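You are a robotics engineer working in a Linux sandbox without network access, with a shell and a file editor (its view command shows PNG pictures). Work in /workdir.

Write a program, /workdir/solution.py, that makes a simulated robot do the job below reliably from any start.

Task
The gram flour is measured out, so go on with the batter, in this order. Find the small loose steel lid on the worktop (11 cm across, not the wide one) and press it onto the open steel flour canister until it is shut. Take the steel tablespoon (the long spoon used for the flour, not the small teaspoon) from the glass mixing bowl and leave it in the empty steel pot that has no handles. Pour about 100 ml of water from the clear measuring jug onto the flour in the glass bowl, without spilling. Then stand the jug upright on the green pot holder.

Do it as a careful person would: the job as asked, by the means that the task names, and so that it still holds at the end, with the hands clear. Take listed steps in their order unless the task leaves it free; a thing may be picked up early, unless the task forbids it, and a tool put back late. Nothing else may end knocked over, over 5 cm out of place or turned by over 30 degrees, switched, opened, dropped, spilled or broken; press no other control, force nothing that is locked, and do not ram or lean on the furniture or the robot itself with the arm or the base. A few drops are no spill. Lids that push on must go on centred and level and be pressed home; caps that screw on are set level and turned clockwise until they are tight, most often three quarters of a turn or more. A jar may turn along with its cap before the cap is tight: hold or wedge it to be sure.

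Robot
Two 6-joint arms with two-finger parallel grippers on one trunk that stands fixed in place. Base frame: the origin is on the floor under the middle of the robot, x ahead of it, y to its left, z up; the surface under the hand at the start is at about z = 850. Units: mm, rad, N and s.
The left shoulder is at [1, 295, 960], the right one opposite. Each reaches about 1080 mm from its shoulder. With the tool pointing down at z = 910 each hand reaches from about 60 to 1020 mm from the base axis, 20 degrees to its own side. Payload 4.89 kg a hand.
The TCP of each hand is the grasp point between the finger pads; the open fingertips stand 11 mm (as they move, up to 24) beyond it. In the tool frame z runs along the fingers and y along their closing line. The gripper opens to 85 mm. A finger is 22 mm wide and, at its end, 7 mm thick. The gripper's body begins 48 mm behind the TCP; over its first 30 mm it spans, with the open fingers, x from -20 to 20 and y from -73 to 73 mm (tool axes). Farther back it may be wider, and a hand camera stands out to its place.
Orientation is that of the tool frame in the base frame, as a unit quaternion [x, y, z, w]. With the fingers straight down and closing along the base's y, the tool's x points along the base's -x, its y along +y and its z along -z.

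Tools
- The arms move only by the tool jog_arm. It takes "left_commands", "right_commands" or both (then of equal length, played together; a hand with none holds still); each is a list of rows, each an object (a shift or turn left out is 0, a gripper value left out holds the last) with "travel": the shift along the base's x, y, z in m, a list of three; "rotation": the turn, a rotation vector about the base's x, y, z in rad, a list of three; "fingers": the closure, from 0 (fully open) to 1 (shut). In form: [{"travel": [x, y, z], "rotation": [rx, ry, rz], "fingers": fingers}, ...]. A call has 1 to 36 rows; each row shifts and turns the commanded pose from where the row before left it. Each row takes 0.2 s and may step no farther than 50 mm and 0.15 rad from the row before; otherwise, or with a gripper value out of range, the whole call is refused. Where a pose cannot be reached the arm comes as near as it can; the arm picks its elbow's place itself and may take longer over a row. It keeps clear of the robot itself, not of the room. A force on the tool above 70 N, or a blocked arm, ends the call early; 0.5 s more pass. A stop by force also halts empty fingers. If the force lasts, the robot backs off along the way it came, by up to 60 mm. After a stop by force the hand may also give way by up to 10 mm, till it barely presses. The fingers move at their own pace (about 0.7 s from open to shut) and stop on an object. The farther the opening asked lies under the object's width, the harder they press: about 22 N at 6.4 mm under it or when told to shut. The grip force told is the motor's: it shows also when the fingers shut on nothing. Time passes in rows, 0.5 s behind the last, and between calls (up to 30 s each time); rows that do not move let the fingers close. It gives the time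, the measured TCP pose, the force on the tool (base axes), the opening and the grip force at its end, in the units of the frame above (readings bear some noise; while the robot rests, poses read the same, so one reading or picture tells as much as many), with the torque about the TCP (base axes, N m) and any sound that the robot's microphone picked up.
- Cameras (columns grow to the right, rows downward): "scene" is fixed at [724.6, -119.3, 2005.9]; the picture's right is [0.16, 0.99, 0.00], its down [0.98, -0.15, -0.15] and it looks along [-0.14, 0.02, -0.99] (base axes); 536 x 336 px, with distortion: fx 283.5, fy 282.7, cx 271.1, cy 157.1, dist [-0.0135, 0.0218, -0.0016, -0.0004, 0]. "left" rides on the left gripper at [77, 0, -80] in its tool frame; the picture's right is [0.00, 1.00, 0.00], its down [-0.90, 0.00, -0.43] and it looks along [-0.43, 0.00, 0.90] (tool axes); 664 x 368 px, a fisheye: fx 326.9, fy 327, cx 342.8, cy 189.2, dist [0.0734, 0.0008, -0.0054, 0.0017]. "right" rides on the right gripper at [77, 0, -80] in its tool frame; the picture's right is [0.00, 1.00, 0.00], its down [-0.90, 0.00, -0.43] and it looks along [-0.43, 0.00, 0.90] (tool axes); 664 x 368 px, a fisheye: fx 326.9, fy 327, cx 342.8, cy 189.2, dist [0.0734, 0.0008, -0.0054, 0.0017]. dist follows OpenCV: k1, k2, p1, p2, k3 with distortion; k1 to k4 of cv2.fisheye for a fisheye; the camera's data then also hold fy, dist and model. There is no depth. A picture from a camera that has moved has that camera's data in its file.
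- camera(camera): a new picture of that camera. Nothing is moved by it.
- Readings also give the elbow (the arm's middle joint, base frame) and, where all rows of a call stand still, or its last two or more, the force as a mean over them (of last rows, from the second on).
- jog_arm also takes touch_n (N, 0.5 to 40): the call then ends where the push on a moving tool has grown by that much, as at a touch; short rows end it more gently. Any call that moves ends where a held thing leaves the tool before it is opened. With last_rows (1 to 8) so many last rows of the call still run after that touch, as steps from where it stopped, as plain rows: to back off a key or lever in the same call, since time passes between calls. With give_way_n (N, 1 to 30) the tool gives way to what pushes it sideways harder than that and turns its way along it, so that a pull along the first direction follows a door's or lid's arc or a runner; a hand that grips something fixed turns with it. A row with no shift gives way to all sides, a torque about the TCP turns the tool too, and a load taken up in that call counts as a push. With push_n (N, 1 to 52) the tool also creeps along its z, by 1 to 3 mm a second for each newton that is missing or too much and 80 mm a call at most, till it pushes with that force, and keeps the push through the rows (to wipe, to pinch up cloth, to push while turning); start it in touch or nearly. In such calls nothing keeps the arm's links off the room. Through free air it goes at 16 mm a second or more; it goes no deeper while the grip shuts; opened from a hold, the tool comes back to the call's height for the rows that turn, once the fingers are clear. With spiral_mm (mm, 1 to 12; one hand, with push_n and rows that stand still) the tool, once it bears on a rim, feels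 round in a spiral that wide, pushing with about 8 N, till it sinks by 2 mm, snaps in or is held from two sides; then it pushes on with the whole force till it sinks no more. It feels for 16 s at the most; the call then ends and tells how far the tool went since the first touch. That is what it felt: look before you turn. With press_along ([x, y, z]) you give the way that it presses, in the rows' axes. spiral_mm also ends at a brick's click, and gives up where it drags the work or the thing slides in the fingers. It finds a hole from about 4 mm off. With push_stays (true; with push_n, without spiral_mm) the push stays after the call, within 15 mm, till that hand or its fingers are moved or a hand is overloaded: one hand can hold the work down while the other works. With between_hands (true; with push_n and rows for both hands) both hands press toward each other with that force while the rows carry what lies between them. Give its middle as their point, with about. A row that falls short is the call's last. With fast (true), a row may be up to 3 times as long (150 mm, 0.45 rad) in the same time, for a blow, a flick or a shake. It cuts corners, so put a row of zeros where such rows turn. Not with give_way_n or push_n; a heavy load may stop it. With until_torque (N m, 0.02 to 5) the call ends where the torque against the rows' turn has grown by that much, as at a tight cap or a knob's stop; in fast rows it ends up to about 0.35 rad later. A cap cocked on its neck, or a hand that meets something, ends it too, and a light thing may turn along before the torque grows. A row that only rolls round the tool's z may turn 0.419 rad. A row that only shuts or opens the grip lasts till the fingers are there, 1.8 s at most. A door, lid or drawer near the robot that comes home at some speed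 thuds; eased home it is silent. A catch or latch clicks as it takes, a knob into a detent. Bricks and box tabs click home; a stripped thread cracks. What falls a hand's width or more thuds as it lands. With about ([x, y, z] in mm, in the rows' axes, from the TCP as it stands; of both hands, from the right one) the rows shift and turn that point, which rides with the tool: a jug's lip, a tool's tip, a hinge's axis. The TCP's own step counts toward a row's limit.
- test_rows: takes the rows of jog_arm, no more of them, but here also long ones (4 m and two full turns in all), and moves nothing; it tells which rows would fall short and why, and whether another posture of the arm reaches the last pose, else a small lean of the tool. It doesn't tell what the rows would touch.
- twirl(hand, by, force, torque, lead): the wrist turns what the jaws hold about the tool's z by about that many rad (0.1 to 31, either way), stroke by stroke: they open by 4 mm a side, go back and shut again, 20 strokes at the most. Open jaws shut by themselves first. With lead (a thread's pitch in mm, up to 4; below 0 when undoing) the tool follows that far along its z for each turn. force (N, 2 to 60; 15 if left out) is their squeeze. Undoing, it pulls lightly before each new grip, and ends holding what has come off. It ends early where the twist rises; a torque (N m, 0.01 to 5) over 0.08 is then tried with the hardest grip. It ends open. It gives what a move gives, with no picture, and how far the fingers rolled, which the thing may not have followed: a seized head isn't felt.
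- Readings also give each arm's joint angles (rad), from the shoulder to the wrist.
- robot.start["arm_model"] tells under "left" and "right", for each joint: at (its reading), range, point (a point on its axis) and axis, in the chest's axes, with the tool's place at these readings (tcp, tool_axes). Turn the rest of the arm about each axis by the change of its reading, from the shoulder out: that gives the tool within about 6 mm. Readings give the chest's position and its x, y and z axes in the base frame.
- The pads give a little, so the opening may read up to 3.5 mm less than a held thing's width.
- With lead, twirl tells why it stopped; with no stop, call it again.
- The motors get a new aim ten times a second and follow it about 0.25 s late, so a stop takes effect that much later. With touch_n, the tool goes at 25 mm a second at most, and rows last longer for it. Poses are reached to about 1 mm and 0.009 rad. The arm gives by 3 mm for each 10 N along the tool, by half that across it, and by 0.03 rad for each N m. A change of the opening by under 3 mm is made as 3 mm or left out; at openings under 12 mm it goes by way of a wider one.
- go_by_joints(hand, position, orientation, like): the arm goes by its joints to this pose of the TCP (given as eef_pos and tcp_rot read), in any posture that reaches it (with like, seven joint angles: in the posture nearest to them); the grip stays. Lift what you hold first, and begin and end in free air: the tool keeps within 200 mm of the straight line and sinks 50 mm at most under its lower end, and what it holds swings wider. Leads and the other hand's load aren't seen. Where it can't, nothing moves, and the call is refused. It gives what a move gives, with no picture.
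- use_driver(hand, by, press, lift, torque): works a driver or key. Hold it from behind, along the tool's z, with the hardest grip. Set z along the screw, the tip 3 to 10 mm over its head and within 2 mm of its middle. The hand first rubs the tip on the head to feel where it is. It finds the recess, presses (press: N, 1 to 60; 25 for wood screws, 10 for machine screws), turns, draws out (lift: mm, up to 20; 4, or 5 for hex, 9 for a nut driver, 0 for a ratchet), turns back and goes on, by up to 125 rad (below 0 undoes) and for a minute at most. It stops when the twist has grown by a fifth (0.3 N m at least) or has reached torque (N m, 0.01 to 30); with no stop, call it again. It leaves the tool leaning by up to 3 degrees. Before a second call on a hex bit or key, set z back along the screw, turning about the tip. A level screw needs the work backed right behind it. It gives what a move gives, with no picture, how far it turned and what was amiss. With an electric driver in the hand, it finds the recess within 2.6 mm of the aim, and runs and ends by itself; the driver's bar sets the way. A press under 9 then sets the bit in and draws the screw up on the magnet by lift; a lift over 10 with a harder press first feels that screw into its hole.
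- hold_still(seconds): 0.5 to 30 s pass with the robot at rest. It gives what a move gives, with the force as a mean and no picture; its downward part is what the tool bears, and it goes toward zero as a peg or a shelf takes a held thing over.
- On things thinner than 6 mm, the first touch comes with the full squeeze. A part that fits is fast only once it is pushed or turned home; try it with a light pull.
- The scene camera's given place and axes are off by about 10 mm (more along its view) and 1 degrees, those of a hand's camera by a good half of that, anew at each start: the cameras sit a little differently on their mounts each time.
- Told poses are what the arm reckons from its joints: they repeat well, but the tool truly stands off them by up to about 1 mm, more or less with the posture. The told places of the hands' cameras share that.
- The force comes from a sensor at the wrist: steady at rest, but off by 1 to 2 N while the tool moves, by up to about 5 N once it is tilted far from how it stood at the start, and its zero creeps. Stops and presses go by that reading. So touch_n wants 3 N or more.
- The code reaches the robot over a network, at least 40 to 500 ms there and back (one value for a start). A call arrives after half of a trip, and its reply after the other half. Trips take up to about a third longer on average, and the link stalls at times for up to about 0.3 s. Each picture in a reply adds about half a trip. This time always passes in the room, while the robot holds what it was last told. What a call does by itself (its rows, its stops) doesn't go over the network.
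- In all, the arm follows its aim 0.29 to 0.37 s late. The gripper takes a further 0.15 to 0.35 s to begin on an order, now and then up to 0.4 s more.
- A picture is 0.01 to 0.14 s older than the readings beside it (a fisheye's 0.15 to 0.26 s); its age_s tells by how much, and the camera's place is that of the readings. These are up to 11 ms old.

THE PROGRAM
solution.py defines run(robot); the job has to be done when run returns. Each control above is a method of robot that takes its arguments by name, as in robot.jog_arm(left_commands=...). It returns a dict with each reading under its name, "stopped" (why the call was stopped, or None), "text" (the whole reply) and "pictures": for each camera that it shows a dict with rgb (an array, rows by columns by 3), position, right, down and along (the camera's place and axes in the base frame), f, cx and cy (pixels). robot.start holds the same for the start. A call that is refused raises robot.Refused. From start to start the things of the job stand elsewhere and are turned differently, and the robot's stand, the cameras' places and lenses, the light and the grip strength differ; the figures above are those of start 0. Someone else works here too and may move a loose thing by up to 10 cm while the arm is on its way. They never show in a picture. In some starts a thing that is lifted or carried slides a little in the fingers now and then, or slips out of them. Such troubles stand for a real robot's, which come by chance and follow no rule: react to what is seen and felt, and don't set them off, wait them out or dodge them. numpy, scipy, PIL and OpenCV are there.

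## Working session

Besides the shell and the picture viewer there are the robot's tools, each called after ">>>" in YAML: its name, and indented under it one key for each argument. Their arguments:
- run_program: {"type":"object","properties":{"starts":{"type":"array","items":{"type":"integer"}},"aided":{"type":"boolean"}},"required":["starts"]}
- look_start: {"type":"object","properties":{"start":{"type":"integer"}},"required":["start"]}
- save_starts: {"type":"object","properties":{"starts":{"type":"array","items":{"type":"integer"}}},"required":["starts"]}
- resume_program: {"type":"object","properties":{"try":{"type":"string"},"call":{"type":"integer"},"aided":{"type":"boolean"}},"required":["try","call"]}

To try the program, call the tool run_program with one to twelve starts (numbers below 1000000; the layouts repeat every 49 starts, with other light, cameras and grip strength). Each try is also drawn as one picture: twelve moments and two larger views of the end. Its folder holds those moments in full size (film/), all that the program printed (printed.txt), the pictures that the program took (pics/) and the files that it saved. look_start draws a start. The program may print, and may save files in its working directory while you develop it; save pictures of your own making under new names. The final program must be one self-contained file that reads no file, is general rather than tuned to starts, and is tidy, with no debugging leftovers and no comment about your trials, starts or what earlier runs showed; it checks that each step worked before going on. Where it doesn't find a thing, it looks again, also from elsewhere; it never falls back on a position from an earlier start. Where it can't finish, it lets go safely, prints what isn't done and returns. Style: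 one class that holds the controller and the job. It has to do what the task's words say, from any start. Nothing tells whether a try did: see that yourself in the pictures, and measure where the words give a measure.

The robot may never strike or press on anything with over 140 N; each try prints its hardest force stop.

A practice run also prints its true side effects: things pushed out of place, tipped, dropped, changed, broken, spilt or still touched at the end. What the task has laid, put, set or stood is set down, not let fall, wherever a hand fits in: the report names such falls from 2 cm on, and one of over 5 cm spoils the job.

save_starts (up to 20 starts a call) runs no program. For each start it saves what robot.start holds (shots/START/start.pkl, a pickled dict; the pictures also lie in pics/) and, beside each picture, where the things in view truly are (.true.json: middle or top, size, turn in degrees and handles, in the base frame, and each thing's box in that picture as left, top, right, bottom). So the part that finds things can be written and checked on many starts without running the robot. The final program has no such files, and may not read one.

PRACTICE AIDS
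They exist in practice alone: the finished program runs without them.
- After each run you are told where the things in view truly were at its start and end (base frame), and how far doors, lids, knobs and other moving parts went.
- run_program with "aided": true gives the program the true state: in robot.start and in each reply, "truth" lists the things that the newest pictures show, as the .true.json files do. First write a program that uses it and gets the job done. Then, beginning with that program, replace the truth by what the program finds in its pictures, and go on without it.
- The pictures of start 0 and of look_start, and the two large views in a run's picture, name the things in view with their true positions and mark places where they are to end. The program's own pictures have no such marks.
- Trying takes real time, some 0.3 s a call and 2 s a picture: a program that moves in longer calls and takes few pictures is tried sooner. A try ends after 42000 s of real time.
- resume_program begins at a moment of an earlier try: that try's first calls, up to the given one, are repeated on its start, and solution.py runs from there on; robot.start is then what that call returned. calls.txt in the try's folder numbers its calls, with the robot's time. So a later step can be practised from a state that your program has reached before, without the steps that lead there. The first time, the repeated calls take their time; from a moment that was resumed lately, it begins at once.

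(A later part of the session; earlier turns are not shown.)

```bash
cd /workdir; grep "touch lay_spoon" runs/0*/notes.txt | awk '$6>955' | cut -c1-130; for f in $(grep "touch lay_spoon" runs/0*/notes.txt | awk '$6>955' | cut -d: -f1); do echo $f; grep -E "> (take|lay)_spoon" $f | cut -c1-120; grep spoon ${f/notes/held} 2>/dev/null | cut -c1-130; done; echo; grep -h "> take_spoon" runs/0*/notes.txt | awk '{print $NF}' | sort | uniq -c | tr '\n' ';'; grep -h "touch lay_spoon" runs/0*/notes.txt | awk '{print $NF}' | sort | uniq -c | tr '\n' ';'
```

```text
runs/022_start11/notes.txt:  430 touch lay_spoon/set_down  z 1320.0 949.1 w16.8
runs/022_start16/notes.txt:  256 touch lay_spoon/set_down  z 1319.8 947.0 w16.8
runs/022_start19/notes.txt:  203 touch lay_spoon/set_down  z 1320.2 947.8 w17.2
runs/023_start21/notes.txt:  217 touch lay_spoon/set_down  z 1320.3 948.1 w16.7
runs/023_start22/notes.txt:  212 touch lay_spoon/set_down  z 1319.4 950.7 w16.8
runs/023_start23/notes.txt:  216 touch lay_spoon/set_down  z 1320.1 945.4 w16.3
runs/023_start24/notes.txt:  198 touch lay_spoon/set_down  z 1320.1 950.2 w16.8
runs/023_start25/notes.txt:  301 touch lay_spoon/set_down  z 1319.6 950.1 w16.6
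runs/023_start26/notes.txt:  198 touch lay_spoon/set_down  z 1320.1 949.6 w4.5
runs/023_start27/notes.txt:  222 touch lay_spoon/set_down  z 1319.3 944.5 w16.3
runs/023_start28/notes.txt:  194 touch lay_spoon/set_down  z 1318.7 948.1 w16.8
runs/023_start29/notes.txt:  196 touch lay_spoon/set_down  z 1319.4 950.5 w3.9
runs/023_start31/notes.txt:  244 touch lay_spoon/set_down  z 1319.8 950.2 w16.8
runs/029_start14/notes.txt:  224 touch lay_spoon/set_down  z 1320.0 951.4 w16.6
runs/029_start17/notes.txt:  205 touch lay_spoon/set_down  z 1319.6 950.4 w16.6
runs/029_start2/notes.txt:  244 touch lay_spoon/set_down  z 1320.3 948.9 w4.5
runs/029_start32/notes.txt:  227 touch lay_spoon/set_down  z 1320.2 943.3 w16.8
runs/029_start34/notes.txt:  203 touch lay_spoon/set_down  z 1319.7 948.3 w16.3
runs/029_start36/notes.txt:  251 touch lay_spoon/set_down  z 1319.5 959.9 w3.1
runs/029_start37/notes.txt:  336 touch lay_spoon/set_down  z 1319.7 947.8 w16.6
runs/029_start39/notes.txt:  206 touch lay_spoon/set_down  z 1319.8 943.9 w16.8
runs/029_start41/notes.txt:  223 touch lay_spoon/set_down  z 1319.9 948.4 w16.7
runs/029_start42/notes.txt:  236 touch lay_spoon/set_down  z 1319.3 952.0 w16.8
runs/029_start5/notes.txt:  252 touch lay_spoon/set_down  z 1319.9 949.0 w4.1
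runs/029_start6/notes.txt:  245 touch lay_spoon/set_down  z 1320.0 951.3 w16.3
runs/030_start11/notes.txt:  250 touch lay_spoon/set_down  z 1320.2 950.9 w3.6
runs/030_start20/notes.txt:  227 touch lay_spoon/set_down  z 1320.4 944.5 w16.8
runs/030_start22/notes.txt:  212 touch lay_spoon/set_down  z 1319.2 950.1 w16.8
runs/030_start30/notes.txt:  193 touch lay_spoon/set_down  z 1320.2 949.8 w16.8
runs/030_start32/notes.txt:  202 touch lay_spoon/set_down  z 1320.5 944.4 w16.8
runs/030_start36/notes.txt:  194 touch lay_spoon/set_down  z 1319.2 950.3 w16.8
runs/030_start37/notes.txt:  199 touch lay_spoon/set_down  z 1319.8 949.8 w16.6
runs/030_start44/notes.txt:  191 touch lay_spoon/set_down  z 1319.9 949.8 w16.8
runs/030_start45/notes.txt:  223 touch lay_spoon/set_down  z 1320.2 943.6 w16.8
runs/030_start46/notes.txt:  208 touch lay_spoon/set_down  z 1320.4 949.1 w16.6
runs/030_start48/notes.txt:  340 touch lay_spoon/set_down  z 1320.8 944.1 w16.9
runs/030_start9/notes.txt:  205 touch lay_spoon/set_down  z 1319.6 947.5 w16.8
runs/033_start53/notes.txt:  202 touch lay_spoon/set_down  z 1320.0 948.4 w16.8
runs/033_start58/notes.txt:  516 touch lay_spoon/set_down  z 1320.4 950.7 w16.8
runs/033_start61/notes.txt:  225 touch lay_spoon/set_down  z 1320.1 947.4 w16.7
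runs/033_start65/notes.txt:  213 touch lay_spoon/set_down  z 1320.1 1001.5 w3.3
runs/033_start67/notes.txt:  222 touch lay_spoon/set_down  z 1319.9 952.5 w16.8
runs/033_start70/notes.txt:  204 touch lay_spoon/set_down  z 1320.3 949.8 w16.7
runs/033_start76/notes.txt:  194 touch lay_spoon/set_down  z 1319.7 944.8 w16.4
runs/033_start83/notes.txt:  224 touch lay_spoon/set_down  z 1320.1 950.5 w17.2
runs/033_start85/notes.txt:  220 touch lay_spoon/set_down  z 1320.3 950.2 w16.8
runs/033_start89/notes.txt:  205 touch lay_spoon/set_down  z 1319.9 967.3 w3.6
runs/033_start97/notes.txt:  223 touch lay_spoon/set_down  z 1320.1 948.8 w16.8
runs/038_start156/notes.txt:  207 touch lay_spoon/set_down  z 1320.2 949.8 w16.8
runs/038_start303/notes.txt:  237 touch lay_spoon/set_down  z 1319.9 951.1 w16.8
runs/038_start311/notes.txt:  219 touch lay_spoon/set_down  z 1320.1 945.9 w16.4
runs/038_start327/notes.txt:  222 touch lay_spoon/set_down  z 1319.6 952.3 w16.3
runs/038_start339/notes.txt:  263 touch lay_spoon/set_down  z 1319.6 948.2 w16.7
runs/038_start350/notes.txt:  214 touch lay_spoon/set_down  z 1319.9 949.9 w16.8
runs/038_start364/notes.txt:  231 touch lay_spoon/set_down  z 1320.2 945.8 w16.4
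runs/038_start378/notes.txt:  234 touch lay_spoon/set_down  z 1319.8 949.5 w16.6
runs/038_start61/notes.txt:  374 touch lay_spoon/set_down  z 1320.1 945.1 w16.7
runs/038_start65/notes.txt:  224 touch lay_spoon/set_down  z 1320.1 949.3 w17.2
runs/038_start92/notes.txt:  236 touch lay_spoon/set_down  z 1319.4 949.6 w16.8
runs/038_start97/notes.txt:  236 touch lay_spoon/set_down  z 1320.5 948.3 w16.8
runs/040_start17/notes.txt:  214 touch lay_spoon/set_down  z 1320.0 951.5 w16.3
runs/040_start401/notes.txt:  374 touch lay_spoon/set_down  z 1319.5 945.2 w16.7
runs/040_start413/notes.txt:  220 touch lay_spoon/set_down  z 1320.4 962.0 w3.2
runs/040_start422/notes.txt:  209 touch lay_spoon/set_down  z 1319.7 949.5 w16.6
runs/040_start436/notes.txt:  206 touch lay_spoon/set_down  z 1320.4 951.4 w4.0
runs/040_start445/notes.txt:  201 touch lay_spoon/set_down  z 1320.0 948.9 w16.8
runs/040_start457/notes.txt:  217 touch lay_spoon/set_down  z 1320.6 948.2 w16.8
runs/040_start468/notes.txt:  240 touch lay_spoon/set_down  z 1320.1 950.5 w16.8
runs/040_start479/notes.txt:  200 touch lay_spoon/set_down  z 1319.6 947.4 w16.8
runs/040_start499/notes.txt:  221 touch lay_spoon/set_down  z 1319.9 951.2 w16.8
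runs/040_start5/notes.txt:  267 touch lay_spoon/set_down  z 1319.6 950.7 w3.6
runs/022_start11/notes.txt
  420 > take_spoon #62  = (3) T[801, -124, 1084] y-152 t20 w16.8
  453 > lay_spoon #67  = True T[445, 3, 904] y-131 t18 w84.7
runs/022_start16/notes.txt
  248 > take_spoon #48  = (9) T[853, -177, 1085] y-151 t20 w16.4
  277 > lay_spoon #53  = True T[429, -106, 904] y-141 t19 w85.2
runs/022_start19/notes.txt
  194 > take_spoon #36  = (0) T[802, -225, 1085] y-151 t20 w16.8
  223 > lay_spoon #41  = True T[458, -129, 904] y-142 t19 w84.8
runs/023_start21/notes.txt
  208 > take_spoon #38  = 0 T[752, -227, 1085] y-152 t20 w16.3 
  237 > lay_spoon #43  = True T[346, -125, 904] y-131 t19 w85.1 
runs/023_start22/notes.txt
  203 > take_spoon #36  = 3 T[801, -174, 1084] y-152 t20 w16.3 
  232 > lay_spoon #41  = True T[458, -78, 904] y-142 t19 w85.1 
runs/023_start23/notes.txt
  207 > take_spoon #36  = 0 T[801, -223, 1084] y-151 t20 w16.3 
  237 > lay_spoon #41  = True T[409, -142, 904] y-140 t19 w85.2 
runs/023_start24/notes.txt
  190 > take_spoon #36  = 0 T[752, -174, 1085] y-152 t20 w16.8 
  217 > lay_spoon #41  = True T[368, -34, 904] y-131 t19 w85.1 
runs/023_start25/notes.txt
  292 > take_spoon #50  = 3 T[800, -173, 1085] y-152 t20 w16.6 
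  323 > lay_spoon #55  = True T[430, -86, 904] y-141 t19 w85.3 
runs/023_start26/notes.txt
  190 > take_spoon #36  = 0 T[752, -227, 1084] y-152 t20 w16.8 
  217 > lay_spoon #41  = True T[381, -141, 904] y-142 t19 w85.1 
runs/023_start27/notes.txt
  212 > take_spoon #36  = 0 T[752, -227, 1085] y-152 t20 w16.7 
  244 > lay_spoon #41  = True T[364, -136, 904] y-140 t19 w85.3 
runs/023_start28/notes.txt
  185 > take_spoon #36  = 0 T[801, -224, 1084] y-152 t20 w16.8 
  213 > lay_spoon #41  = True T[450, -103, 904] y-141 t19 w85.3 
runs/023_start29/notes.txt
  188 > take_spoon #36  = 3 T[801, -122, 1085] y-153 t21 w16.4 
  215 > lay_spoon #41  = True T[445, 11, 905] y-133 t19 w85.3 
runs/023_start31/notes.txt
  235 > take_spoon #45  = 6 T[802, -124, 1085] y-152 t20 w16.8 
  264 > lay_spoon #50  = True T[435, 93, 905] y-130 t19 w85.2 
runs/029_start14/notes.txt
  215 > take_spoon #36  = 9 T[852, -175, 1084] y-152 t20 w16.3 
  246 > lay_spoon #41  = True T[507, -78, 904] y-142 t19 w85.1 
  208 take_spoon/grip [ 909.8 -145.4  949.1] w 16.3 F [ 0.4 -0.1  0.7] T [0.03, 0.07, 0.01]
  210 take_spoon/carry/carry_along [ 899.4 -150.4  963.7] w 16.3 F [ 0.4 -0.7 -0.6] T [0.12, 0.06, 0.02]
  213 take_spoon/carry/carry_along [ 869.2 -165.3 1038.7] w 16.3 F [ 0.5 -0.5 -0.7] T [0.09, 0.06, 0.01]
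  215 take_spoon/carry/carry_along [ 793.6 -203.9 1128.5] w 16.3 F [ 1.1 -0.3 -0.9] T [0.03, 0.15, 0.01]
  218 lay_spoon/travel [ 455.  -122.8 1129.1] w 16.3 F [ 0.3 -0.3 -0.3] T [0.04, 0.06, 0.03]
  220 lay_spoon/settle [ 456.1 -122.8 1130.1] w 16.3 F [ 0.1 -0.5 -0.3] T [0.06, 0.03, 0.02]
  221 lay_spoon/settle [ 456. -122. 1130.] w 16.3 F [ 0.6 -0.4 -0.4] T [0.04, 0.1, 0.02]
  224 lay_spoon/carry/carry_along [ 455.9 -121.9 1015.4] w 16.3 F [ 0.7 -0.2  0.3] T [0.03, 0.11, 0.03]
  230 lay_spoon/set_down [ 456.  -121.5  951.4] w 16.6 F [ 0.5 -0.4 -0.5] T [0.03, 0.07, 0.02]
runs/029_start17/notes.txt
  196 > take_spoon #36  = 0 T[751, -174, 1085] y-152 t20 w16.6 
  224 > lay_spoon #41  = True T[368, -98, 904] y-130 t18 w84.8 
  189 take_spoon/grip [ 807.7 -146.1  950.1] w 16.6 F [0.4 0.  0.5] T [0.0, 0.06, 0.0]
  191 take_spoon/carry/carry_along [ 797.2 -151.4  964.8] w 16.6 F [-0.2 -0.4 -0.3] T [0.03, 0.02, 0.0]
  194 take_spoon/carry/carry_along [ 767.1 -165.8 1039.7] w 16.6 F [ 0.4 -0.8 -0.5] T [0.1, 0.11, -0.01]
  196 take_spoon/carry/carry_along [ 690.6 -203.2 1130.2] w 16.6 F [-0.3 -0.8 -0.7] T [0.1, 0.01, -0.01]
  199 lay_spoon/travel [ 322.3 -152.2 1130. ] w 16.3 F [-0.5 -0.5 -0.5] T [0.06, -0.02, 0.0]
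  200 lay_spoon/settle [ 322.4 -152.3 1129.8] w 16.3 F [-0.5 -0.6  0. ] T [0.08, -0.02, -0.02]
  202 lay_spoon/settle [ 322.5 -152.3 1129.7] w 16.3 F [-0.5 -0.6 -0.3] T [0.07, -0.03, -0.01]
  205 lay_spoon/carry/carry_along [ 322.2 -152.2 1014.6] w 16.3 F [-0.5 -1.1 -0.3] T [0.12, -0.04, -0.01]
  210 lay_spoon/set_down [ 322.6 -152.4  950.4] w 16.6 F [-0.8 -1.1  0. ] T [0.13, -0.06, 0.0]
runs/029_start2/notes.txt
  234 > take_spoon #36  = 0 T[801, -224, 1084] y-151 t23 w16.4 
  266 > lay_spoon #41  = True T[419, -194, 905] y-154 t19 w84.7 
  225 take_spoon/grip [ 857.1 -196.9  949.6] w 16.8 F [0.4 0.3 0.4] T [-0.04, 0.05, -0.02]
  228 take_spoon/carry/carry_along [ 846.2 -201.3  964.5] w 16.8 F [-0.1 -0.4 -0.5] T [0.04, 0.01, -0.04]
  231 take_spoon/carry/carry_along [ 816.7 -215.7 1039.2] w 16.8 F [-0.1  0.1 -0.5] T [-0.01, 0.02, -0.03]
  234 take_spoon/carry/carry_along [ 739.  -251.6 1128.9] w 16.4 F [ 0.1  0.2 -0.6] T [-0.03, 0.04, -0.02]
  237 lay_spoon/travel [ 355.6 -223.9 1128.8] w 16.4 F [-0.3  0.1 -0.2] T [0.0, -0.01, 0.0]
  238 lay_spoon/settle [ 356.7 -224.3 1130.4] w 16.4 F [-0.1  0.2 -0.1] T [-0.03, 0.02, -0.01]
  240 lay_spoon/settle [ 356.6 -224.3 1130.5] w 16.4 F [ 0.   0.2 -0.3] T [-0.02, 0.03, -0.01]
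  244 lay_spoon/carry/carry_along [ 356.1 -224.5 1014.7] w 16.4 F [-0.2 -0.3  0. ] T [0.04, -0.01, -0.01]
  250 lay_spoon/set_down [ 356.8 -224.3  948.9] w 4.5 F [0.4 0.7 1.6] T [0.02, -0.11, -0.01]
runs/029_start32/notes.txt
  219 > take_spoon #38  = 0 T[801, -223, 1085] y-152 t20 w16.8 
  247 > lay_spoon #43  = True T[437, -108, 904] y-139 t19 w85.2 
  212 take_spoon/grip [ 858.3 -194.1  948.1] w 16.8 F [ 0.8 -0.7  0.7] T [0.13, 0.09, 0.01]
  214 take_spoon/carry/carry_along [ 847.3 -199.5  963. ] w 16.8 F [ 0.7 -1.2 -0.3] T [0.16, 0.13, 0.0]
  216 take_spoon/carry/carry_along [ 817.7 -213.6 1038.5] w 16.8 F [ 0.5 -1.1 -0.4] T [0.15, 0.11, -0.02]
  219 take_spoon/carry/carry_along [ 740.7 -250.5 1128.5] w 16.8 F [ 0.4 -1.2 -0.3] T [0.17, 0.08, -0.01]
  222 lay_spoon/travel [ 385.1 -150.9 1129.2] w 16.8 F [ 0.8 -1.2 -0.5] T [0.15, 0.13, -0.06]
  223 lay_spoon/settle [ 385.5 -152.  1129.9] w 16.8 F [ 0.5 -1.3 -0.4] T [0.16, 0.08, -0.05]
  224 lay_spoon/settle [ 385.5 -151.9 1129.9] w 16.8 F [ 0.6 -1.2 -0.6] T [0.16, 0.1, -0.06]
  227 lay_spoon/carry/carry_along [ 385.2 -152.1 1015.2] w 16.8 F [ 0.5 -1.5 -0.3] T [0.18, 0.1, -0.05]
  233 lay_spoon/set_down [ 385.5 -151.5  943.3] w 16.8 F [ 0.4 -1.8  1.3] T [0.16, 0.1, -0.07]
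runs/029_start34/notes.txt
  195 > take_spoon #36  = 0 T[752, -175, 1084] y-151 t21 w16.3 
  223 > lay_spoon #41  = True T[399, -132, 904] y-140 t19 w85.2 
  188 take_spoon/grip [ 809.6 -145.3  949.8] w 16.3 F [0.3 0.  0.4] T [0.02, 0.02, 0.01]
  190 take_spoon/carry/carry_along [ 799.2 -150.7  965.1] w 16.3 F [ 0.4 -0.1 -0.7] T [0.02, 0.08, 0.0]
  192 take_spoon/carry/carry_along [ 769.7 -165.1 1040.2] w 16.3 F [ 0.4 -0.1 -0.3] T [0.02, 0.1, 0.0]
  195 take_spoon/carry/carry_along [ 693.7 -203.4 1129.9] w 16.3 F [ 0.5  0.1 -0.8] T [-0.01, 0.12, 0.02]
  197 lay_spoon/travel [ 345.4 -176.6 1128.9] w 16.3 F [ 0.5 -0.6 -0.1] T [0.1, 0.1, -0.01]
  198 lay_spoon/settle [ 344.9 -175.4 1130.2] w 16.3 F [ 0.2 -0.5 -0.6] T [0.07, 0.07, -0.02]
  200 lay_spoon/settle [ 345.3 -176.6 1130.2] w 16.3 F [ 0.  -0.5 -0.4] T [0.07, 0.04, 0.01]
  203 lay_spoon/carry/carry_along [ 345.6 -176.4 1015.2] w 16.3 F [ 0.4 -0.2 -0.1] T [0.01, 0.07, 0.01]
  208 lay_spoon/set_down [ 345.8 -176.5  948.3] w 16.3 F [0.5 0.1 0.6] T [-0.03, 0.11, 0.02]
runs/029_start36/notes.txt
  243 > take_spoon #44  = 12 T[849, -119, 1084] y-153 t24 w16.8 
  269 > lay_spoon #49  = True T[448, -59, 905] y-152 t20 w85.1 
  236 take_spoon/grip [908.9 -93.7 948. ] w 16.8 F [-1.  -0.9 -1.1] T [0.13, -0.14, 0.04]
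  238 take_spoon/carry/carry_along [897.9 -97.7 962.5] w 16.8 F [-0.9 -0.7 -1.9] T [0.1, -0.17, 0.01]
  241 take_spoon/carry/carry_along [ 867.  -110.8 1037.4] w 16.8 F [-0.7 -0.9 -1.8] T [0.14, -0.11, 0.01]
  243 take_spoon/carry/carry_along [ 789.3 -143.2 1127.3] w 16.8 F [-0.9 -0.7 -2. ] T [0.1, -0.14, 0.02]
  246 lay_spoon/travel [ 395.   -95.8 1129.3] w 16.8 F [-0.1 -0.1 -0.6] T [0.0, -0.01, 0.0]
  247 lay_spoon/settle [ 394.1  -95.4 1130. ] w 16.8 F [ 0.2  0.2 -0.8] T [-0.06, 0.03, -0.02]
  248 lay_spoon/settle [ 394.1  -95.4 1129.9] w 16.8 F [ 0.2  0.  -0.5] T [-0.04, 0.03, -0.01]
  251 lay_spoon/carry/carry_along [ 394.1  -95.  1015.4] w 16.5 F [0.  0.2 0. ] T [-0.06, 0.01, 0.0]
  256 lay_spoon/set_down [393.8 -95.1 959.9] w 3.1 F [-0.3 -0.1 -0.4] T [0.0, -0.04, 0.01]
runs/029_start37/notes.txt
  328 > take_spoon #63  = 0 T[803, -177, 1085] y-152 t20 w16.6 
  356 > lay_spoon #68  = True T[408, -61, 904] y-129 t19 w84.8 
  321 take_spoon/grip [ 856.8 -144.7  948.7] w 16.6 F [0.9 0.3 0.3] T [-0.04, 0.17, 0.02]
  323 take_spoon/carry/carry_along [ 846.2 -150.6  963.8] w 16.6 F [ 0.4 -0.3 -0.9] T [0.04, 0.09, 0.0]
  326 take_spoon/carry/carry_along [ 816.8 -165.6 1038.6] w 16.6 F [ 0.5  0.1 -0.8] T [-0.02, 0.1, -0.02]
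  328 take_spoon/carry/carry_along [ 741.  -204.9 1129.2] w 16.6 F [ 0.8 -0.2 -0.9] T [0.03, 0.14, 0.01]
  331 lay_spoon/travel [ 362.  -115.5 1129.7] w 16.6 F [ 0.1 -0.3 -0.5] T [0.05, 0.02, 0.02]
  332 lay_spoon/settle [ 362.  -114.6 1130.4] w 16.6 F [ 0.6  0.  -0.6] T [0.0, 0.1, 0.01]
  333 lay_spoon/settle [ 362.9 -114.8 1130. ] w 16.6 F [ 0.5  0.1 -0.8] T [-0.02, 0.06, 0.02]
  336 lay_spoon/carry/carry_along [ 362.5 -114.8 1015. ] w 16.6 F [ 0.3  0.5 -0.3] T [-0.08, 0.04, 0.04]
  342 lay_spoon/set_down [ 363.1 -114.3  947.8] w 16.6 F [0.9 0.5 0.7] T [0.0, 0.06, 0.01]
runs/029_start39/notes.txt
  197 > take_spoon #36  = 3 T[800, -122, 1085] y-152 t20 w16.8 
< truncated lines 197-640 >
...> take_spoon #35  = 9 T[850, -172, 1084] y-151 t23 w16.8 
  244 > lay_spoon #40  = True T[428, -105, 905] y-138 t19 w85.1 
  207 take_spoon/grip [ 908.5 -143.6  947.8] w 16.8 F [0.4 0.5 0.2] T [-0.06, 0.03, 0.02]
  210 take_spoon/carry/carry_along [ 897.2 -148.1  962.6] w 16.8 F [ 0.2  0.4 -0.6] T [-0.06, 0.05, -0.02]
  212 take_spoon/carry/carry_along [ 867.6 -162.2 1038.1] w 16.8 F [ 0.5 -0.1 -0.5] T [0.0, 0.08, 0.0]
  215 take_spoon/carry/carry_along [ 790.3 -198.  1127.8] w 16.8 F [ 0.1  0.8 -0.3] T [-0.14, 0.02, -0.03]
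  218 lay_spoon/travel [ 375.1 -149.2 1130. ] w 16.8 F [ 0.3  0.  -0.5] T [-0.03, 0.08, -0.03]
  219 lay_spoon/settle [ 375.3 -149.2 1129.9] w 16.8 F [ 0.8 -0.3 -0.4] T [0.03, 0.14, -0.02]
  220 lay_spoon/settle [ 376.3 -149.  1129.6] w 16.8 F [ 0.3 -0.2 -0.4] T [0.0, 0.05, 0.0]
  224 lay_spoon/carry/carry_along [ 376.2 -148.9 1014.5] w 16.8 F [ 0.8 -0.3  0.1] T [0.02, 0.11, 0.0]
  229 lay_spoon/set_down [ 375.6 -148.9  949.3] w 17.2 F [ 0.4 -0.1  0.3] T [0.03, 0.03, -0.02]
runs/038_start92/notes.txt
  227 > take_spoon #35  = 0 T[752, -174, 1085] y-152 t20 w16.8 
  257 > lay_spoon #40  = True T[365, -65, 904] y-129 t19 w85.0 
  219 take_spoon/grip [ 807.4 -144.7  949.4] w 16.8 F [0.5 0.  0.9] T [0.06, 0.04, 0.01]
  221 take_spoon/carry/carry_along [ 796.9 -150.1  964.4] w 16.8 F [-0.1  0.7 -0.3] T [-0.1, 0.02, 0.0]
  224 take_spoon/carry/carry_along [ 766.8 -165.  1039.5] w 16.8 F [-0.3  0.1 -0.4] T [-0.03, 0.01, -0.01]
  227 take_spoon/carry/carry_along [ 690.6 -202.1 1129.2] w 16.8 F [ 0.3  0.2 -0.3] T [-0.01, 0.08, -0.01]
  230 lay_spoon/travel [ 319.7 -118.4 1130.2] w 16.8 F [0.4 0.4 0.8] T [-0.04, 0.07, -0.01]
  231 lay_spoon/settle [ 319.3 -117.7 1130.1] w 16.8 F [-0.1  0.5  0.5] T [-0.07, 0.02, 0.0]
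  232 lay_spoon/settle [ 320.1 -118.6 1129.9] w 16.8 F [0.1 0.9 0.5] T [-0.13, 0.04, 0.0]
  236 lay_spoon/carry/carry_along [ 319.8 -118.8 1014.5] w 16.8 F [0.1 1.  0.7] T [-0.13, 0.03, -0.01]
  241 lay_spoon/set_down [ 320.2 -118.3  949.6] w 16.8 F [-0.7  1.3  0.5] T [-0.18, -0.09, 0.02]
runs/038_start97/notes.txt
  227 > take_spoon #35  = 0 T[752, -225, 1084] y-152 t20 w16.8 
  257 > lay_spoon #40  = True T[371, -122, 904] y-139 t19 w85.2 
  219 take_spoon/grip [ 809.2 -194.7  949.6] w 16.8 F [-0.5  0.8 -0.7] T [-0.1, -0.07, 0.01]
  221 take_spoon/carry/carry_along [ 798.5 -200.6  964. ] w 16.8 F [-0.8  0.4 -0.7] T [-0.07, -0.08, -0.01]
  224 take_spoon/carry/carry_along [ 768.1 -215.  1039.6] w 16.8 F [ 0.   0.1 -0.6] T [-0.02, 0.04, 0.0]
  227 take_spoon/carry/carry_along [ 692.6 -252.6 1129.4] w 16.8 F [-0.7  0.3 -1.5] T [-0.05, -0.04, -0.02]
  230 lay_spoon/travel [ 317.9 -165.7 1130.3] w 16.3 F [-0.8 -0.9 -1. ] T [0.07, -0.06, -0.02]
  231 lay_spoon/settle [ 318.1 -165.9 1130.1] w 16.3 F [-1.1 -0.3 -0.8] T [-0.01, -0.1, 0.0]
  232 lay_spoon/settle [ 318.  -165.7 1130. ] w 16.3 F [-1.1  0.  -0.4] T [-0.02, -0.11, 0.0]
  236 lay_spoon/carry/carry_along [ 318.3 -166.1 1014.8] w 16.3 F [-0.3 -0.6  0.1] T [0.07, -0.01, 0.0]
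  241 lay_spoon/set_down [ 318.8 -165.3  948.3] w 16.8 F [ 0.4 -0.2  1.4] T [0.15, -0.1, -0.04]
runs/040_start17/notes.txt
  206 > take_spoon #35  = 0 T[749, -174, 1080] y-151 t24 w16.3 
  234 > lay_spoon #40  = True T[368, -98, 904] y-130 t19 w85.1 
  199 take_spoon/grip [ 808.  -146.7  950.5] w 16.3 F [-0.4 -0.4  0.4] T [0.06, -0.03, 0.01]
  201 take_spoon/carry/carry_along [ 797.  -151.7  965.7] w 16.3 F [ 0.3 -0.5 -0.6] T [0.06, 0.09, -0.01]
  203 take_spoon/carry/carry_along [ 767.3 -165.7 1040.3] w 16.3 F [-0.1 -0.5 -0.7] T [0.06, 0.03, -0.01]
  206 take_spoon/carry/carry_along [ 690.9 -202.8 1130.6] w 16.3 F [ 0.2 -0.5 -0.6] T [0.05, 0.06, -0.01]
  209 lay_spoon/travel [ 322.4 -153.3 1130.1] w 16.3 F [-0.4 -1.   0. ] T [0.13, -0.03, -0.02]
  210 lay_spoon/settle [ 321.8 -151.8 1130.4] w 16.3 F [-0.4 -1.4 -0.2] T [0.19, -0.03, -0.01]
  211 lay_spoon/settle [ 322.8 -152.2 1130. ] w 16.3 F [-0.9 -1.1 -0.1] T [0.14, -0.09, 0.0]
  214 lay_spoon/carry/carry_along [ 322.4 -152.5 1014.6] w 16.3 F [-0.3 -1.6 -0.3] T [0.21, 0.01, -0.02]
  220 lay_spoon/set_down [ 322.9 -152.2  951.5] w 16.3 F [-1.4 -0.4  0. ] T [0.04, -0.17, 0.01]
runs/040_start401/notes.txt
  365 > take_spoon #52  = 9 T[852, -176, 1084] y-151 t20 w16.7 
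  396 > lay_spoon #57  = True T[476, -72, 904] y-140 t18 w85.2 
  358 take_spoon/grip [ 910.1 -145.8  949.4] w 16.7 F [-0.8  0.5  0.3] T [-0.09, -0.15, -0.01]
  360 take_spoon/carry/carry_along [ 899.4 -151.2  963.9] w 16.7 F [ 0.5  0.3 -0.4] T [-0.08, 0.06, 0.0]
  362 take_spoon/carry/carry_along [ 869.9 -165.5 1039.3] w 16.7 F [-0.4 -0.4 -0.8] T [0.02, -0.05, -0.01]
  365 take_spoon/carry/carry_along [ 793.9 -203.6 1128.9] w 16.7 F [-0.4 -0.1 -0.2] T [-0.02, -0.05, -0.01]
  368 lay_spoon/travel [ 423.7 -116.5 1129.5] w 16.7 F [-0.1 -0.5 -0.5] T [0.03, -0.02, -0.01]
  369 lay_spoon/settle [ 424.  -116.5 1130.4] w 16.7 F [ 0.7 -0.1 -0.3] T [-0.02, 0.1, -0.01]
  371 lay_spoon/settle [ 423.2 -116.6 1130.2] w 16.7 F [0.9 0.2 0.2] T [-0.05, 0.12, -0.02]
  374 lay_spoon/carry/carry_along [ 423.  -116.5 1014.7] w 16.7 F [ 0.6  0.  -0.3] T [-0.04, 0.1, 0.0]
  380 lay_spoon/set_down [ 423.1 -116.1  945.2] w 16.7 F [-0.1  0.  -0.4] T [-0.06, 0.01, 0.0]
runs/040_start413/notes.txt
  212 > take_spoon #35  = 0 T[744, -228, 1065] y-149 t32 w16.9 
  239 > lay_spoon #40  = True T[349, -128, 904] y-136 t19 w85.3 
  205 take_spoon/grip [ 808.8 -193.4  950.8] w 16.9 F [-0.2  0.4  0.8] T [-0.06, 0.01, 0.01]
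  207 take_spoon/carry/carry_along [ 797.9 -199.1  965.3] w 16.9 F [ 0.4  0.5 -0.5] T [-0.09, 0.09, -0.02]
  210 take_spoon/carry/carry_along [ 768.8 -214.5 1040.4] w 16.9 F [ 0.4  0.3 -0.6] T [-0.06, 0.07, -0.02]
  212 take_spoon/carry/carry_along [ 692.7 -253.6 1130.7] w 16.9 F [ 0.  -0.2 -0.7] T [0.01, 0.01, -0.01]
  215 lay_spoon/travel [ 300.7 -177.  1130.4] w 16.9 F [0.8 0.4 0.2] T [-0.07, 0.12, -0.01]
  216 lay_spoon/settle [ 302.9 -176.5 1130.3] w 16.9 F [ 0.5 -0.5  0.4] T [0.05, 0.1, -0.03]
  217 lay_spoon/settle [ 301.9 -177.7 1130.3] w 16.9 F [1.2 0.2 0.6] T [-0.04, 0.16, -0.03]
  220 lay_spoon/carry/carry_along [ 301.3 -177.3 1014.6] w 16.6 F [0.2 0.5 0.5] T [-0.09, 0.02, 0.01]
  225 lay_spoon/set_down [ 301.6 -176.9  962. ] w 3.2 F [0.5 0.2 1.6] T [0.06, -0.01, -0.01]
runs/040_start422/notes.txt
  200 > take_spoon #35  = 3 T[802, -124, 1085] y-151 t20 w16.6 
  228 > lay_spoon #40  = True T[398, -39, 904] y-131 t18 w85.1 
  193 take_spoon/grip [857.7 -97.7 949.1] w 16.6 F [-0.3 -0.2 -0.2] T [0.0, -0.03, 0.0]
  195 take_spoon/carry/carry_along [ 847.6 -102.5  963.7] w 16.6 F [-0.2 -0.6 -0.7] T [0.07, 0.0, -0.02]
  198 take_spoon/carry/carry_along [ 817.8 -117.5 1039.2] w 16.6 F [ 0.1 -0.3 -0.8] T [0.02, 0.06, -0.01]
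  200 take_spoon/carry/carry_along [ 741.1 -154.1 1129.1] w 16.6 F [-0.5 -0.3 -0.6] T [0.02, -0.04, 0.0]
  203 lay_spoon/travel [ 352.5  -95.  1129.8] w 16.6 F [ 0.2 -0.5  1. ] T [0.07, 0.02, -0.01]
  204 lay_spoon/settle [ 353.   -93.9 1130.4] w 16.6 F [ 0.2 -0.5  0.2] T [0.03, 0.03, -0.02]
  206 lay_spoon/settle [ 352.8  -94.  1129.9] w 16.6 F [ 0.  -0.5  0.5] T [0.06, 0.0, -0.01]
  209 lay_spoon/carry/carry_along [ 352.9  -94.4 1014.8] w 16.6 F [ 0.1 -0.5  0.7] T [0.07, 0.01, -0.01]
  214 lay_spoon/set_down [353.2 -93.7 949.5] w 16.6 F [0.  0.  1.2] T [0.06, -0.09, -0.01]
runs/040_start436/notes.txt
  198 > take_spoon #35  = 0 T[749, -178, 1079] y-150 t25 w16.8 
  225 > lay_spoon #40  = True T[365, -111, 904] y-141 t19 w85.2 
  191 take_spoon/grip [ 808.8 -144.6  949.4] w 16.4 F [ 0.3 -0.3  0.8] T [0.03, 0.01, 0.01]
  193 take_spoon/carry/carry_along [ 798.4 -150.3  964.5] w 16.4 F [ 0.2 -0.1 -0.2] T [0.03, -0.01, -0.03]
  195 take_spoon/carry/carry_along [ 769.3 -165.3 1039.6] w 16.4 F [-0.3 -0.6 -0.1] T [0.07, -0.02, -0.02]
  198 take_spoon/carry/carry_along [ 693.2 -204.6 1129.7] w 16.8 F [-0.3 -0.2 -0.1] T [0.02, -0.02, -0.03]
  200 lay_spoon/travel [ 312.8 -156.1 1130.2] w 16.4 F [-0.2  0.1 -0.4] T [-0.04, -0.03, 0.02]
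  202 lay_spoon/settle [ 313.5 -155.1 1130. ] w 16.4 F [-0.2  0.  -0.3] T [-0.03, -0.04, 0.03]
  203 lay_spoon/settle [ 312.4 -155.5 1129.9] w 16.4 F [-0.2  0.3 -0.1] T [-0.07, -0.02, 0.01]
  206 lay_spoon/carry/carry_along [ 312.8 -155.5 1015.7] w 16.4 F [-0.4  0.   0. ] T [-0.05, -0.06, 0.03]
  211 lay_spoon/set_down [ 313.  -154.9  951.4] w 4.0 F [0.  0.7 0.5] T [-0.05, -0.02, 0.03]
runs/040_start445/notes.txt
  193 > take_spoon #35  = 3 T[800, -173, 1085] y-153 t20 w16.8 
  220 > lay_spoon #40  = True T[378, -113, 904] y-139 t19 w85.0 
  186 take_spoon/grip [ 857.8 -143.4  949.1] w 16.8 F [ 0.1  0.1 -0.5] T [-0.02, 0.04, 0.02]
  188 take_spoon/carry/carry_along [ 847.2 -148.2  963.8] w 16.8 F [-0.1  0.3 -1. ] T [-0.05, 0.0, 0.01]
  190 take_spoon/carry/carry_along [ 817.  -162.8 1038.7] w 16.8 F [-0.4  0.1 -1.4] T [-0.03, -0.05, -0.02]
  193 take_spoon/carry/carry_along [ 739.8 -200.  1129.4] w 16.8 F [-0.6  0.5 -1.8] T [-0.09, -0.08, -0.01]
  196 lay_spoon/travel [ 325.2 -158.  1130.4] w 16.8 F [ 0.2  1.1 -0.5] T [-0.18, 0.05, 0.02]
  197 lay_spoon/settle [ 325.3 -157.9 1129.1] w 16.8 F [ 0.   0.4 -0.8] T [-0.08, 0.03, 0.01]
  198 lay_spoon/settle [ 325.3 -157.8 1130.2] w 16.8 F [ 0.3  0.3 -0.9] T [-0.07, 0.07, 0.0]
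  201 lay_spoon/carry/carry_along [ 325.5 -156.9 1015.9] w 16.8 F [-0.3  0.2 -0.5] T [-0.06, -0.02, 0.01]
  206 lay_spoon/set_down [ 325.9 -156.8  948.9] w 16.8 F [ 0.3  0.7 -0.4] T [-0.11, 0.03, 0.0]
runs/040_start457/notes.txt
  208 > take_spoon #35  = 9 T[852, -174, 1085] y-152 t20 w16.8 
  237 > lay_spoon #40  = True T[428, -107, 905] y-139 t19 w85.2 
  201 take_spoon/grip [ 909.1 -145.6  948.7] w 16.8 F [-0.1  0.2  0. ] T [-0.04, -0.02, -0.02]
  204 take_spoon/carry/carry_along [ 899.1 -150.5  963.4] w 16.8 F [ 0.1  0.2 -1. ] T [-0.02, 0.04, -0.02]
  206 take_spoon/carry/carry_along [ 869.1 -164.3 1038.8] w 16.8 F [ 0.1  0.3 -0.7] T [-0.06, 0.03, -0.05]
  208 take_spoon/carry/carry_along [ 791.9 -201.7 1128.8] w 16.8 F [ 0.2  0.2 -1. ] T [-0.04, 0.03, -0.02]
  212 lay_spoon/travel [ 374.8 -150.8 1129.3] w 16.8 F [ 0.3  0.1 -0.5] T [-0.05, 0.05, -0.02]
  213 lay_spoon/settle [ 376.2 -150.  1130. ] w 16.8 F [ 0.1  0.3 -0.8] T [-0.08, 0.02, -0.02]
  214 lay_spoon/settle [ 375.5 -151.2 1130. ] w 16.8 F [ 0.2  0.2 -0.4] T [-0.04, 0.05, -0.04]
  217 lay_spoon/carry/carry_along [ 375.7 -150.6 1015.3] w 16.8 F [-0.2  0.2 -0.1] T [-0.07, -0.01, -0.02]
  223 lay_spoon/set_down [ 375.7 -150.8  948.2] w 16.8 F [ 0.1  0.5 -0.2] T [-0.06, 0.02, -0.02]
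runs/040_start468/notes.txt
  231 > take_spoon #35  = 0 T[753, -227, 1085] y-152 t20 w16.4 
  261 > lay_spoon #40  = True T[364, -136, 905] y-139 t19 w84.8 
  223 take_spoon/grip [ 809.1 -194.7  949.9] w 16.8 F [-0.8 -0.2  1.5] T [0.06, -0.12, 0.03]
  225 take_spoon/carry/carry_along [ 798.1 -200.2  964.9] w 16.4 F [-0.2  0.1 -0.4] T [-0.01, 0.01, -0.01]
  228 take_spoon/carry/carry_along [ 769.5 -215.4 1040.1] w 16.4 F [ 0.1  0.8 -0.8] T [-0.12, 0.05, 0.0]
  231 take_spoon/carry/carry_along [ 693.6 -254.6 1130. ] w 16.4 F [-0.2  0.4 -0.4] T [-0.05, 0.01, 0.0]
  234 lay_spoon/travel [ 310.2 -180.4 1129.6] w 16.4 F [0.8 0.8 0.3] T [-0.11, 0.11, 0.0]
  235 lay_spoon/settle [ 310.7 -178.6 1130.3] w 16.4 F [0.6 1.5 0.5] T [-0.21, 0.07, 0.03]
  236 lay_spoon/settle [ 311.2 -179.5 1130.2] w 16.4 F [ 0.7  0.9 -0.1] T [-0.14, 0.11, 0.01]
  240 lay_spoon/carry/carry_along [ 311.1 -179.8 1014.7] w 16.4 F [0.1 1.8 0.6] T [-0.26, 0.01, 0.06]
  246 lay_spoon/set_down [ 310.8 -179.6  950.5] w 16.8 F [ 0.3  1.5 -0.2] T [-0.22, 0.06, 0.03]
runs/040_start479/notes.txt
  192 > take_spoon #35  = 3 T[800, -122, 1085] y-152 t20 w16.8 
  218 > lay_spoon #40  = True T[404, -42, 904] y-130 t19 w85.2 
  185 take_spoon/grip [858.4 -95.4 948.3] w 16.8 F [-0.2  0.2  0.6] T [-0.04, 0.01, 0.01]
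  187 take_spoon/carry/carry_along [ 847.7 -100.   963.1] w 16.8 F [ 0.6 -0.4 -0.4] T [0.04, 0.11, 0.0]
  190 take_spoon/carry/carry_along [ 817.7 -114.2 1037.6] w 16.8 F [-0.2  0.2 -0.6] T [-0.05, 0.01, -0.02]
  192 take_spoon/carry/carry_along [ 740.1 -149.9 1127.8] w 16.8 F [ 0.2 -0.2  0.1] T [0.01, 0.08, 0.0]
  195 lay_spoon/travel [ 359.7  -96.  1129.6] w 16.8 F [ 0.2 -0.2 -0.4] T [-0.01, 0.07, 0.0]
  196 lay_spoon/settle [ 359.1  -94.8 1130.6] w 16.8 F [ 0.7  0.4 -0.6] T [-0.08, 0.12, 0.01]
  197 lay_spoon/settle [ 359.1  -95.  1129.4] w 16.8 F [ 0.6  0.2 -0.2] T [-0.06, 0.12, 0.01]
  200 lay_spoon/carry/carry_along [ 358.8  -94.5 1014.3] w 16.8 F [ 0.   0.3 -0.1] T [-0.06, 0.03, 0.01]
  205 lay_spoon/set_down [359.4 -94.1 947.4] w 16.8 F [ 0.2  0.1 -0.6] T [-0.06, 0.08, -0.01]
runs/040_start499/notes.txt
  213 > take_spoon #35  = 9 T[852, -175, 1085] y-151 t20 w16.8 
  242 > lay_spoon #40  = True T[476, -72, 904] y-140 t19 w85.2 
  206 take_spoon/grip [ 908.3 -145.5  948.9] w 16.8 F [ 0.2  0.8 -0.1] T [-0.13, 0.04, 0.0]
  208 take_spoon/carry/carry_along [ 897.5 -151.   964.6] w 16.8 F [ 0.   0.8 -0.6] T [-0.14, 0.03, -0.03]
  210 take_spoon/carry/carry_along [ 867.6 -165.7 1039.1] w 16.8 F [-0.5  1.4 -0.8] T [-0.2, -0.03, -0.05]
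  213 take_spoon/carry/carry_along [ 791.6 -203.3 1129.3] w 16.8 F [-0.4  0.2 -0.8] T [-0.04, -0.03, -0.02]
  216 lay_spoon/travel [ 421.8 -117.1 1129.5] w 16.8 F [ 0.   0.8 -0.8] T [-0.13, 0.01, 0.0]
  217 lay_spoon/settle [ 421.7 -116.1 1130.2] w 16.8 F [-0.2  0.9 -0.8] T [-0.15, -0.01, 0.0]
  218 lay_spoon/settle [ 422.1 -117.2 1130.2] w 16.8 F [-0.8  0.5 -0.9] T [-0.1, -0.09, 0.0]
  221 lay_spoon/carry/carry_along [ 422.6 -116.9 1015. ] w 16.8 F [-0.2  0.4 -0.7] T [-0.09, 0.0, 0.01]
  227 lay_spoon/set_down [ 422.8 -116.6  951.2] w 16.8 F [-0.6  0.4 -1.1] T [-0.08, -0.06, 0.0]
runs/040_start5/notes.txt
  257 > take_spoon #35  = 0 T[801, -173, 1085] y-152 t20 w16.8 
  291 > lay_spoon #40  = True T[457, -80, 905] y-153 t19 w85.2 
  248 take_spoon/grip [ 856.3 -147.   948.6] w 16.8 F [ 0.  -0.2  0.7] T [0.01, 0.03, -0.01]
  251 take_spoon/carry/carry_along [ 845.6 -151.4  963.7] w 16.8 F [-0.3 -0.2  0. ] T [0.02, -0.02, -0.01]
  254 take_spoon/carry/carry_along [ 816.3 -166.2 1039. ] w 16.8 F [ 0.4 -1.4 -0.2] T [0.18, 0.07, -0.01]
  257 take_spoon/carry/carry_along [ 739.1 -202.4 1129.1] w 16.8 F [-0.1 -0.8 -0.2] T [0.07, 0.01, -0.02]
  260 lay_spoon/travel [ 394.2 -110.9 1129.7] w 16.8 F [-0.6 -0.8  0.2] T [0.09, -0.09, -0.01]
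  261 lay_spoon/settle [ 394.5 -110.  1130.1] w 16.8 F [-0.1 -1.2 -0.5] T [0.13, 0.01, -0.02]
  263 lay_spoon/settle [ 395.4 -110.5 1130.1] w 16.8 F [-0.2 -1.2 -0.2] T [0.15, -0.01, -0.04]
  267 lay_spoon/carry/carry_along [ 395.1 -110.7 1014.9] w 16.3 F [-0.1 -0.8  0.4] T [0.09, 0.01, -0.02]
  273 lay_spoon/set_down [ 395.5 -110.8  950.7] w 3.6 F [-0.1 -0.6 -0.3] T [0.08, 0.0, -0.03]

     15 w16.3;      8 w16.4;      3 w16.5;      6 w16.6;      7 w16.7;     32 w16.8;      1 w16.9;      4 w47.2;      6 w16.3;      3 w16.4;      8 w16.6;      7 w16.7;     32 w16.8;      1 w16.9;      3 w17.2;      1 w3.1;      1 w3.2;      1 w3.3;      3 w3.6;      1 w3.9;      1 w4.0;      1 w4.1;      2 w4.5;
```

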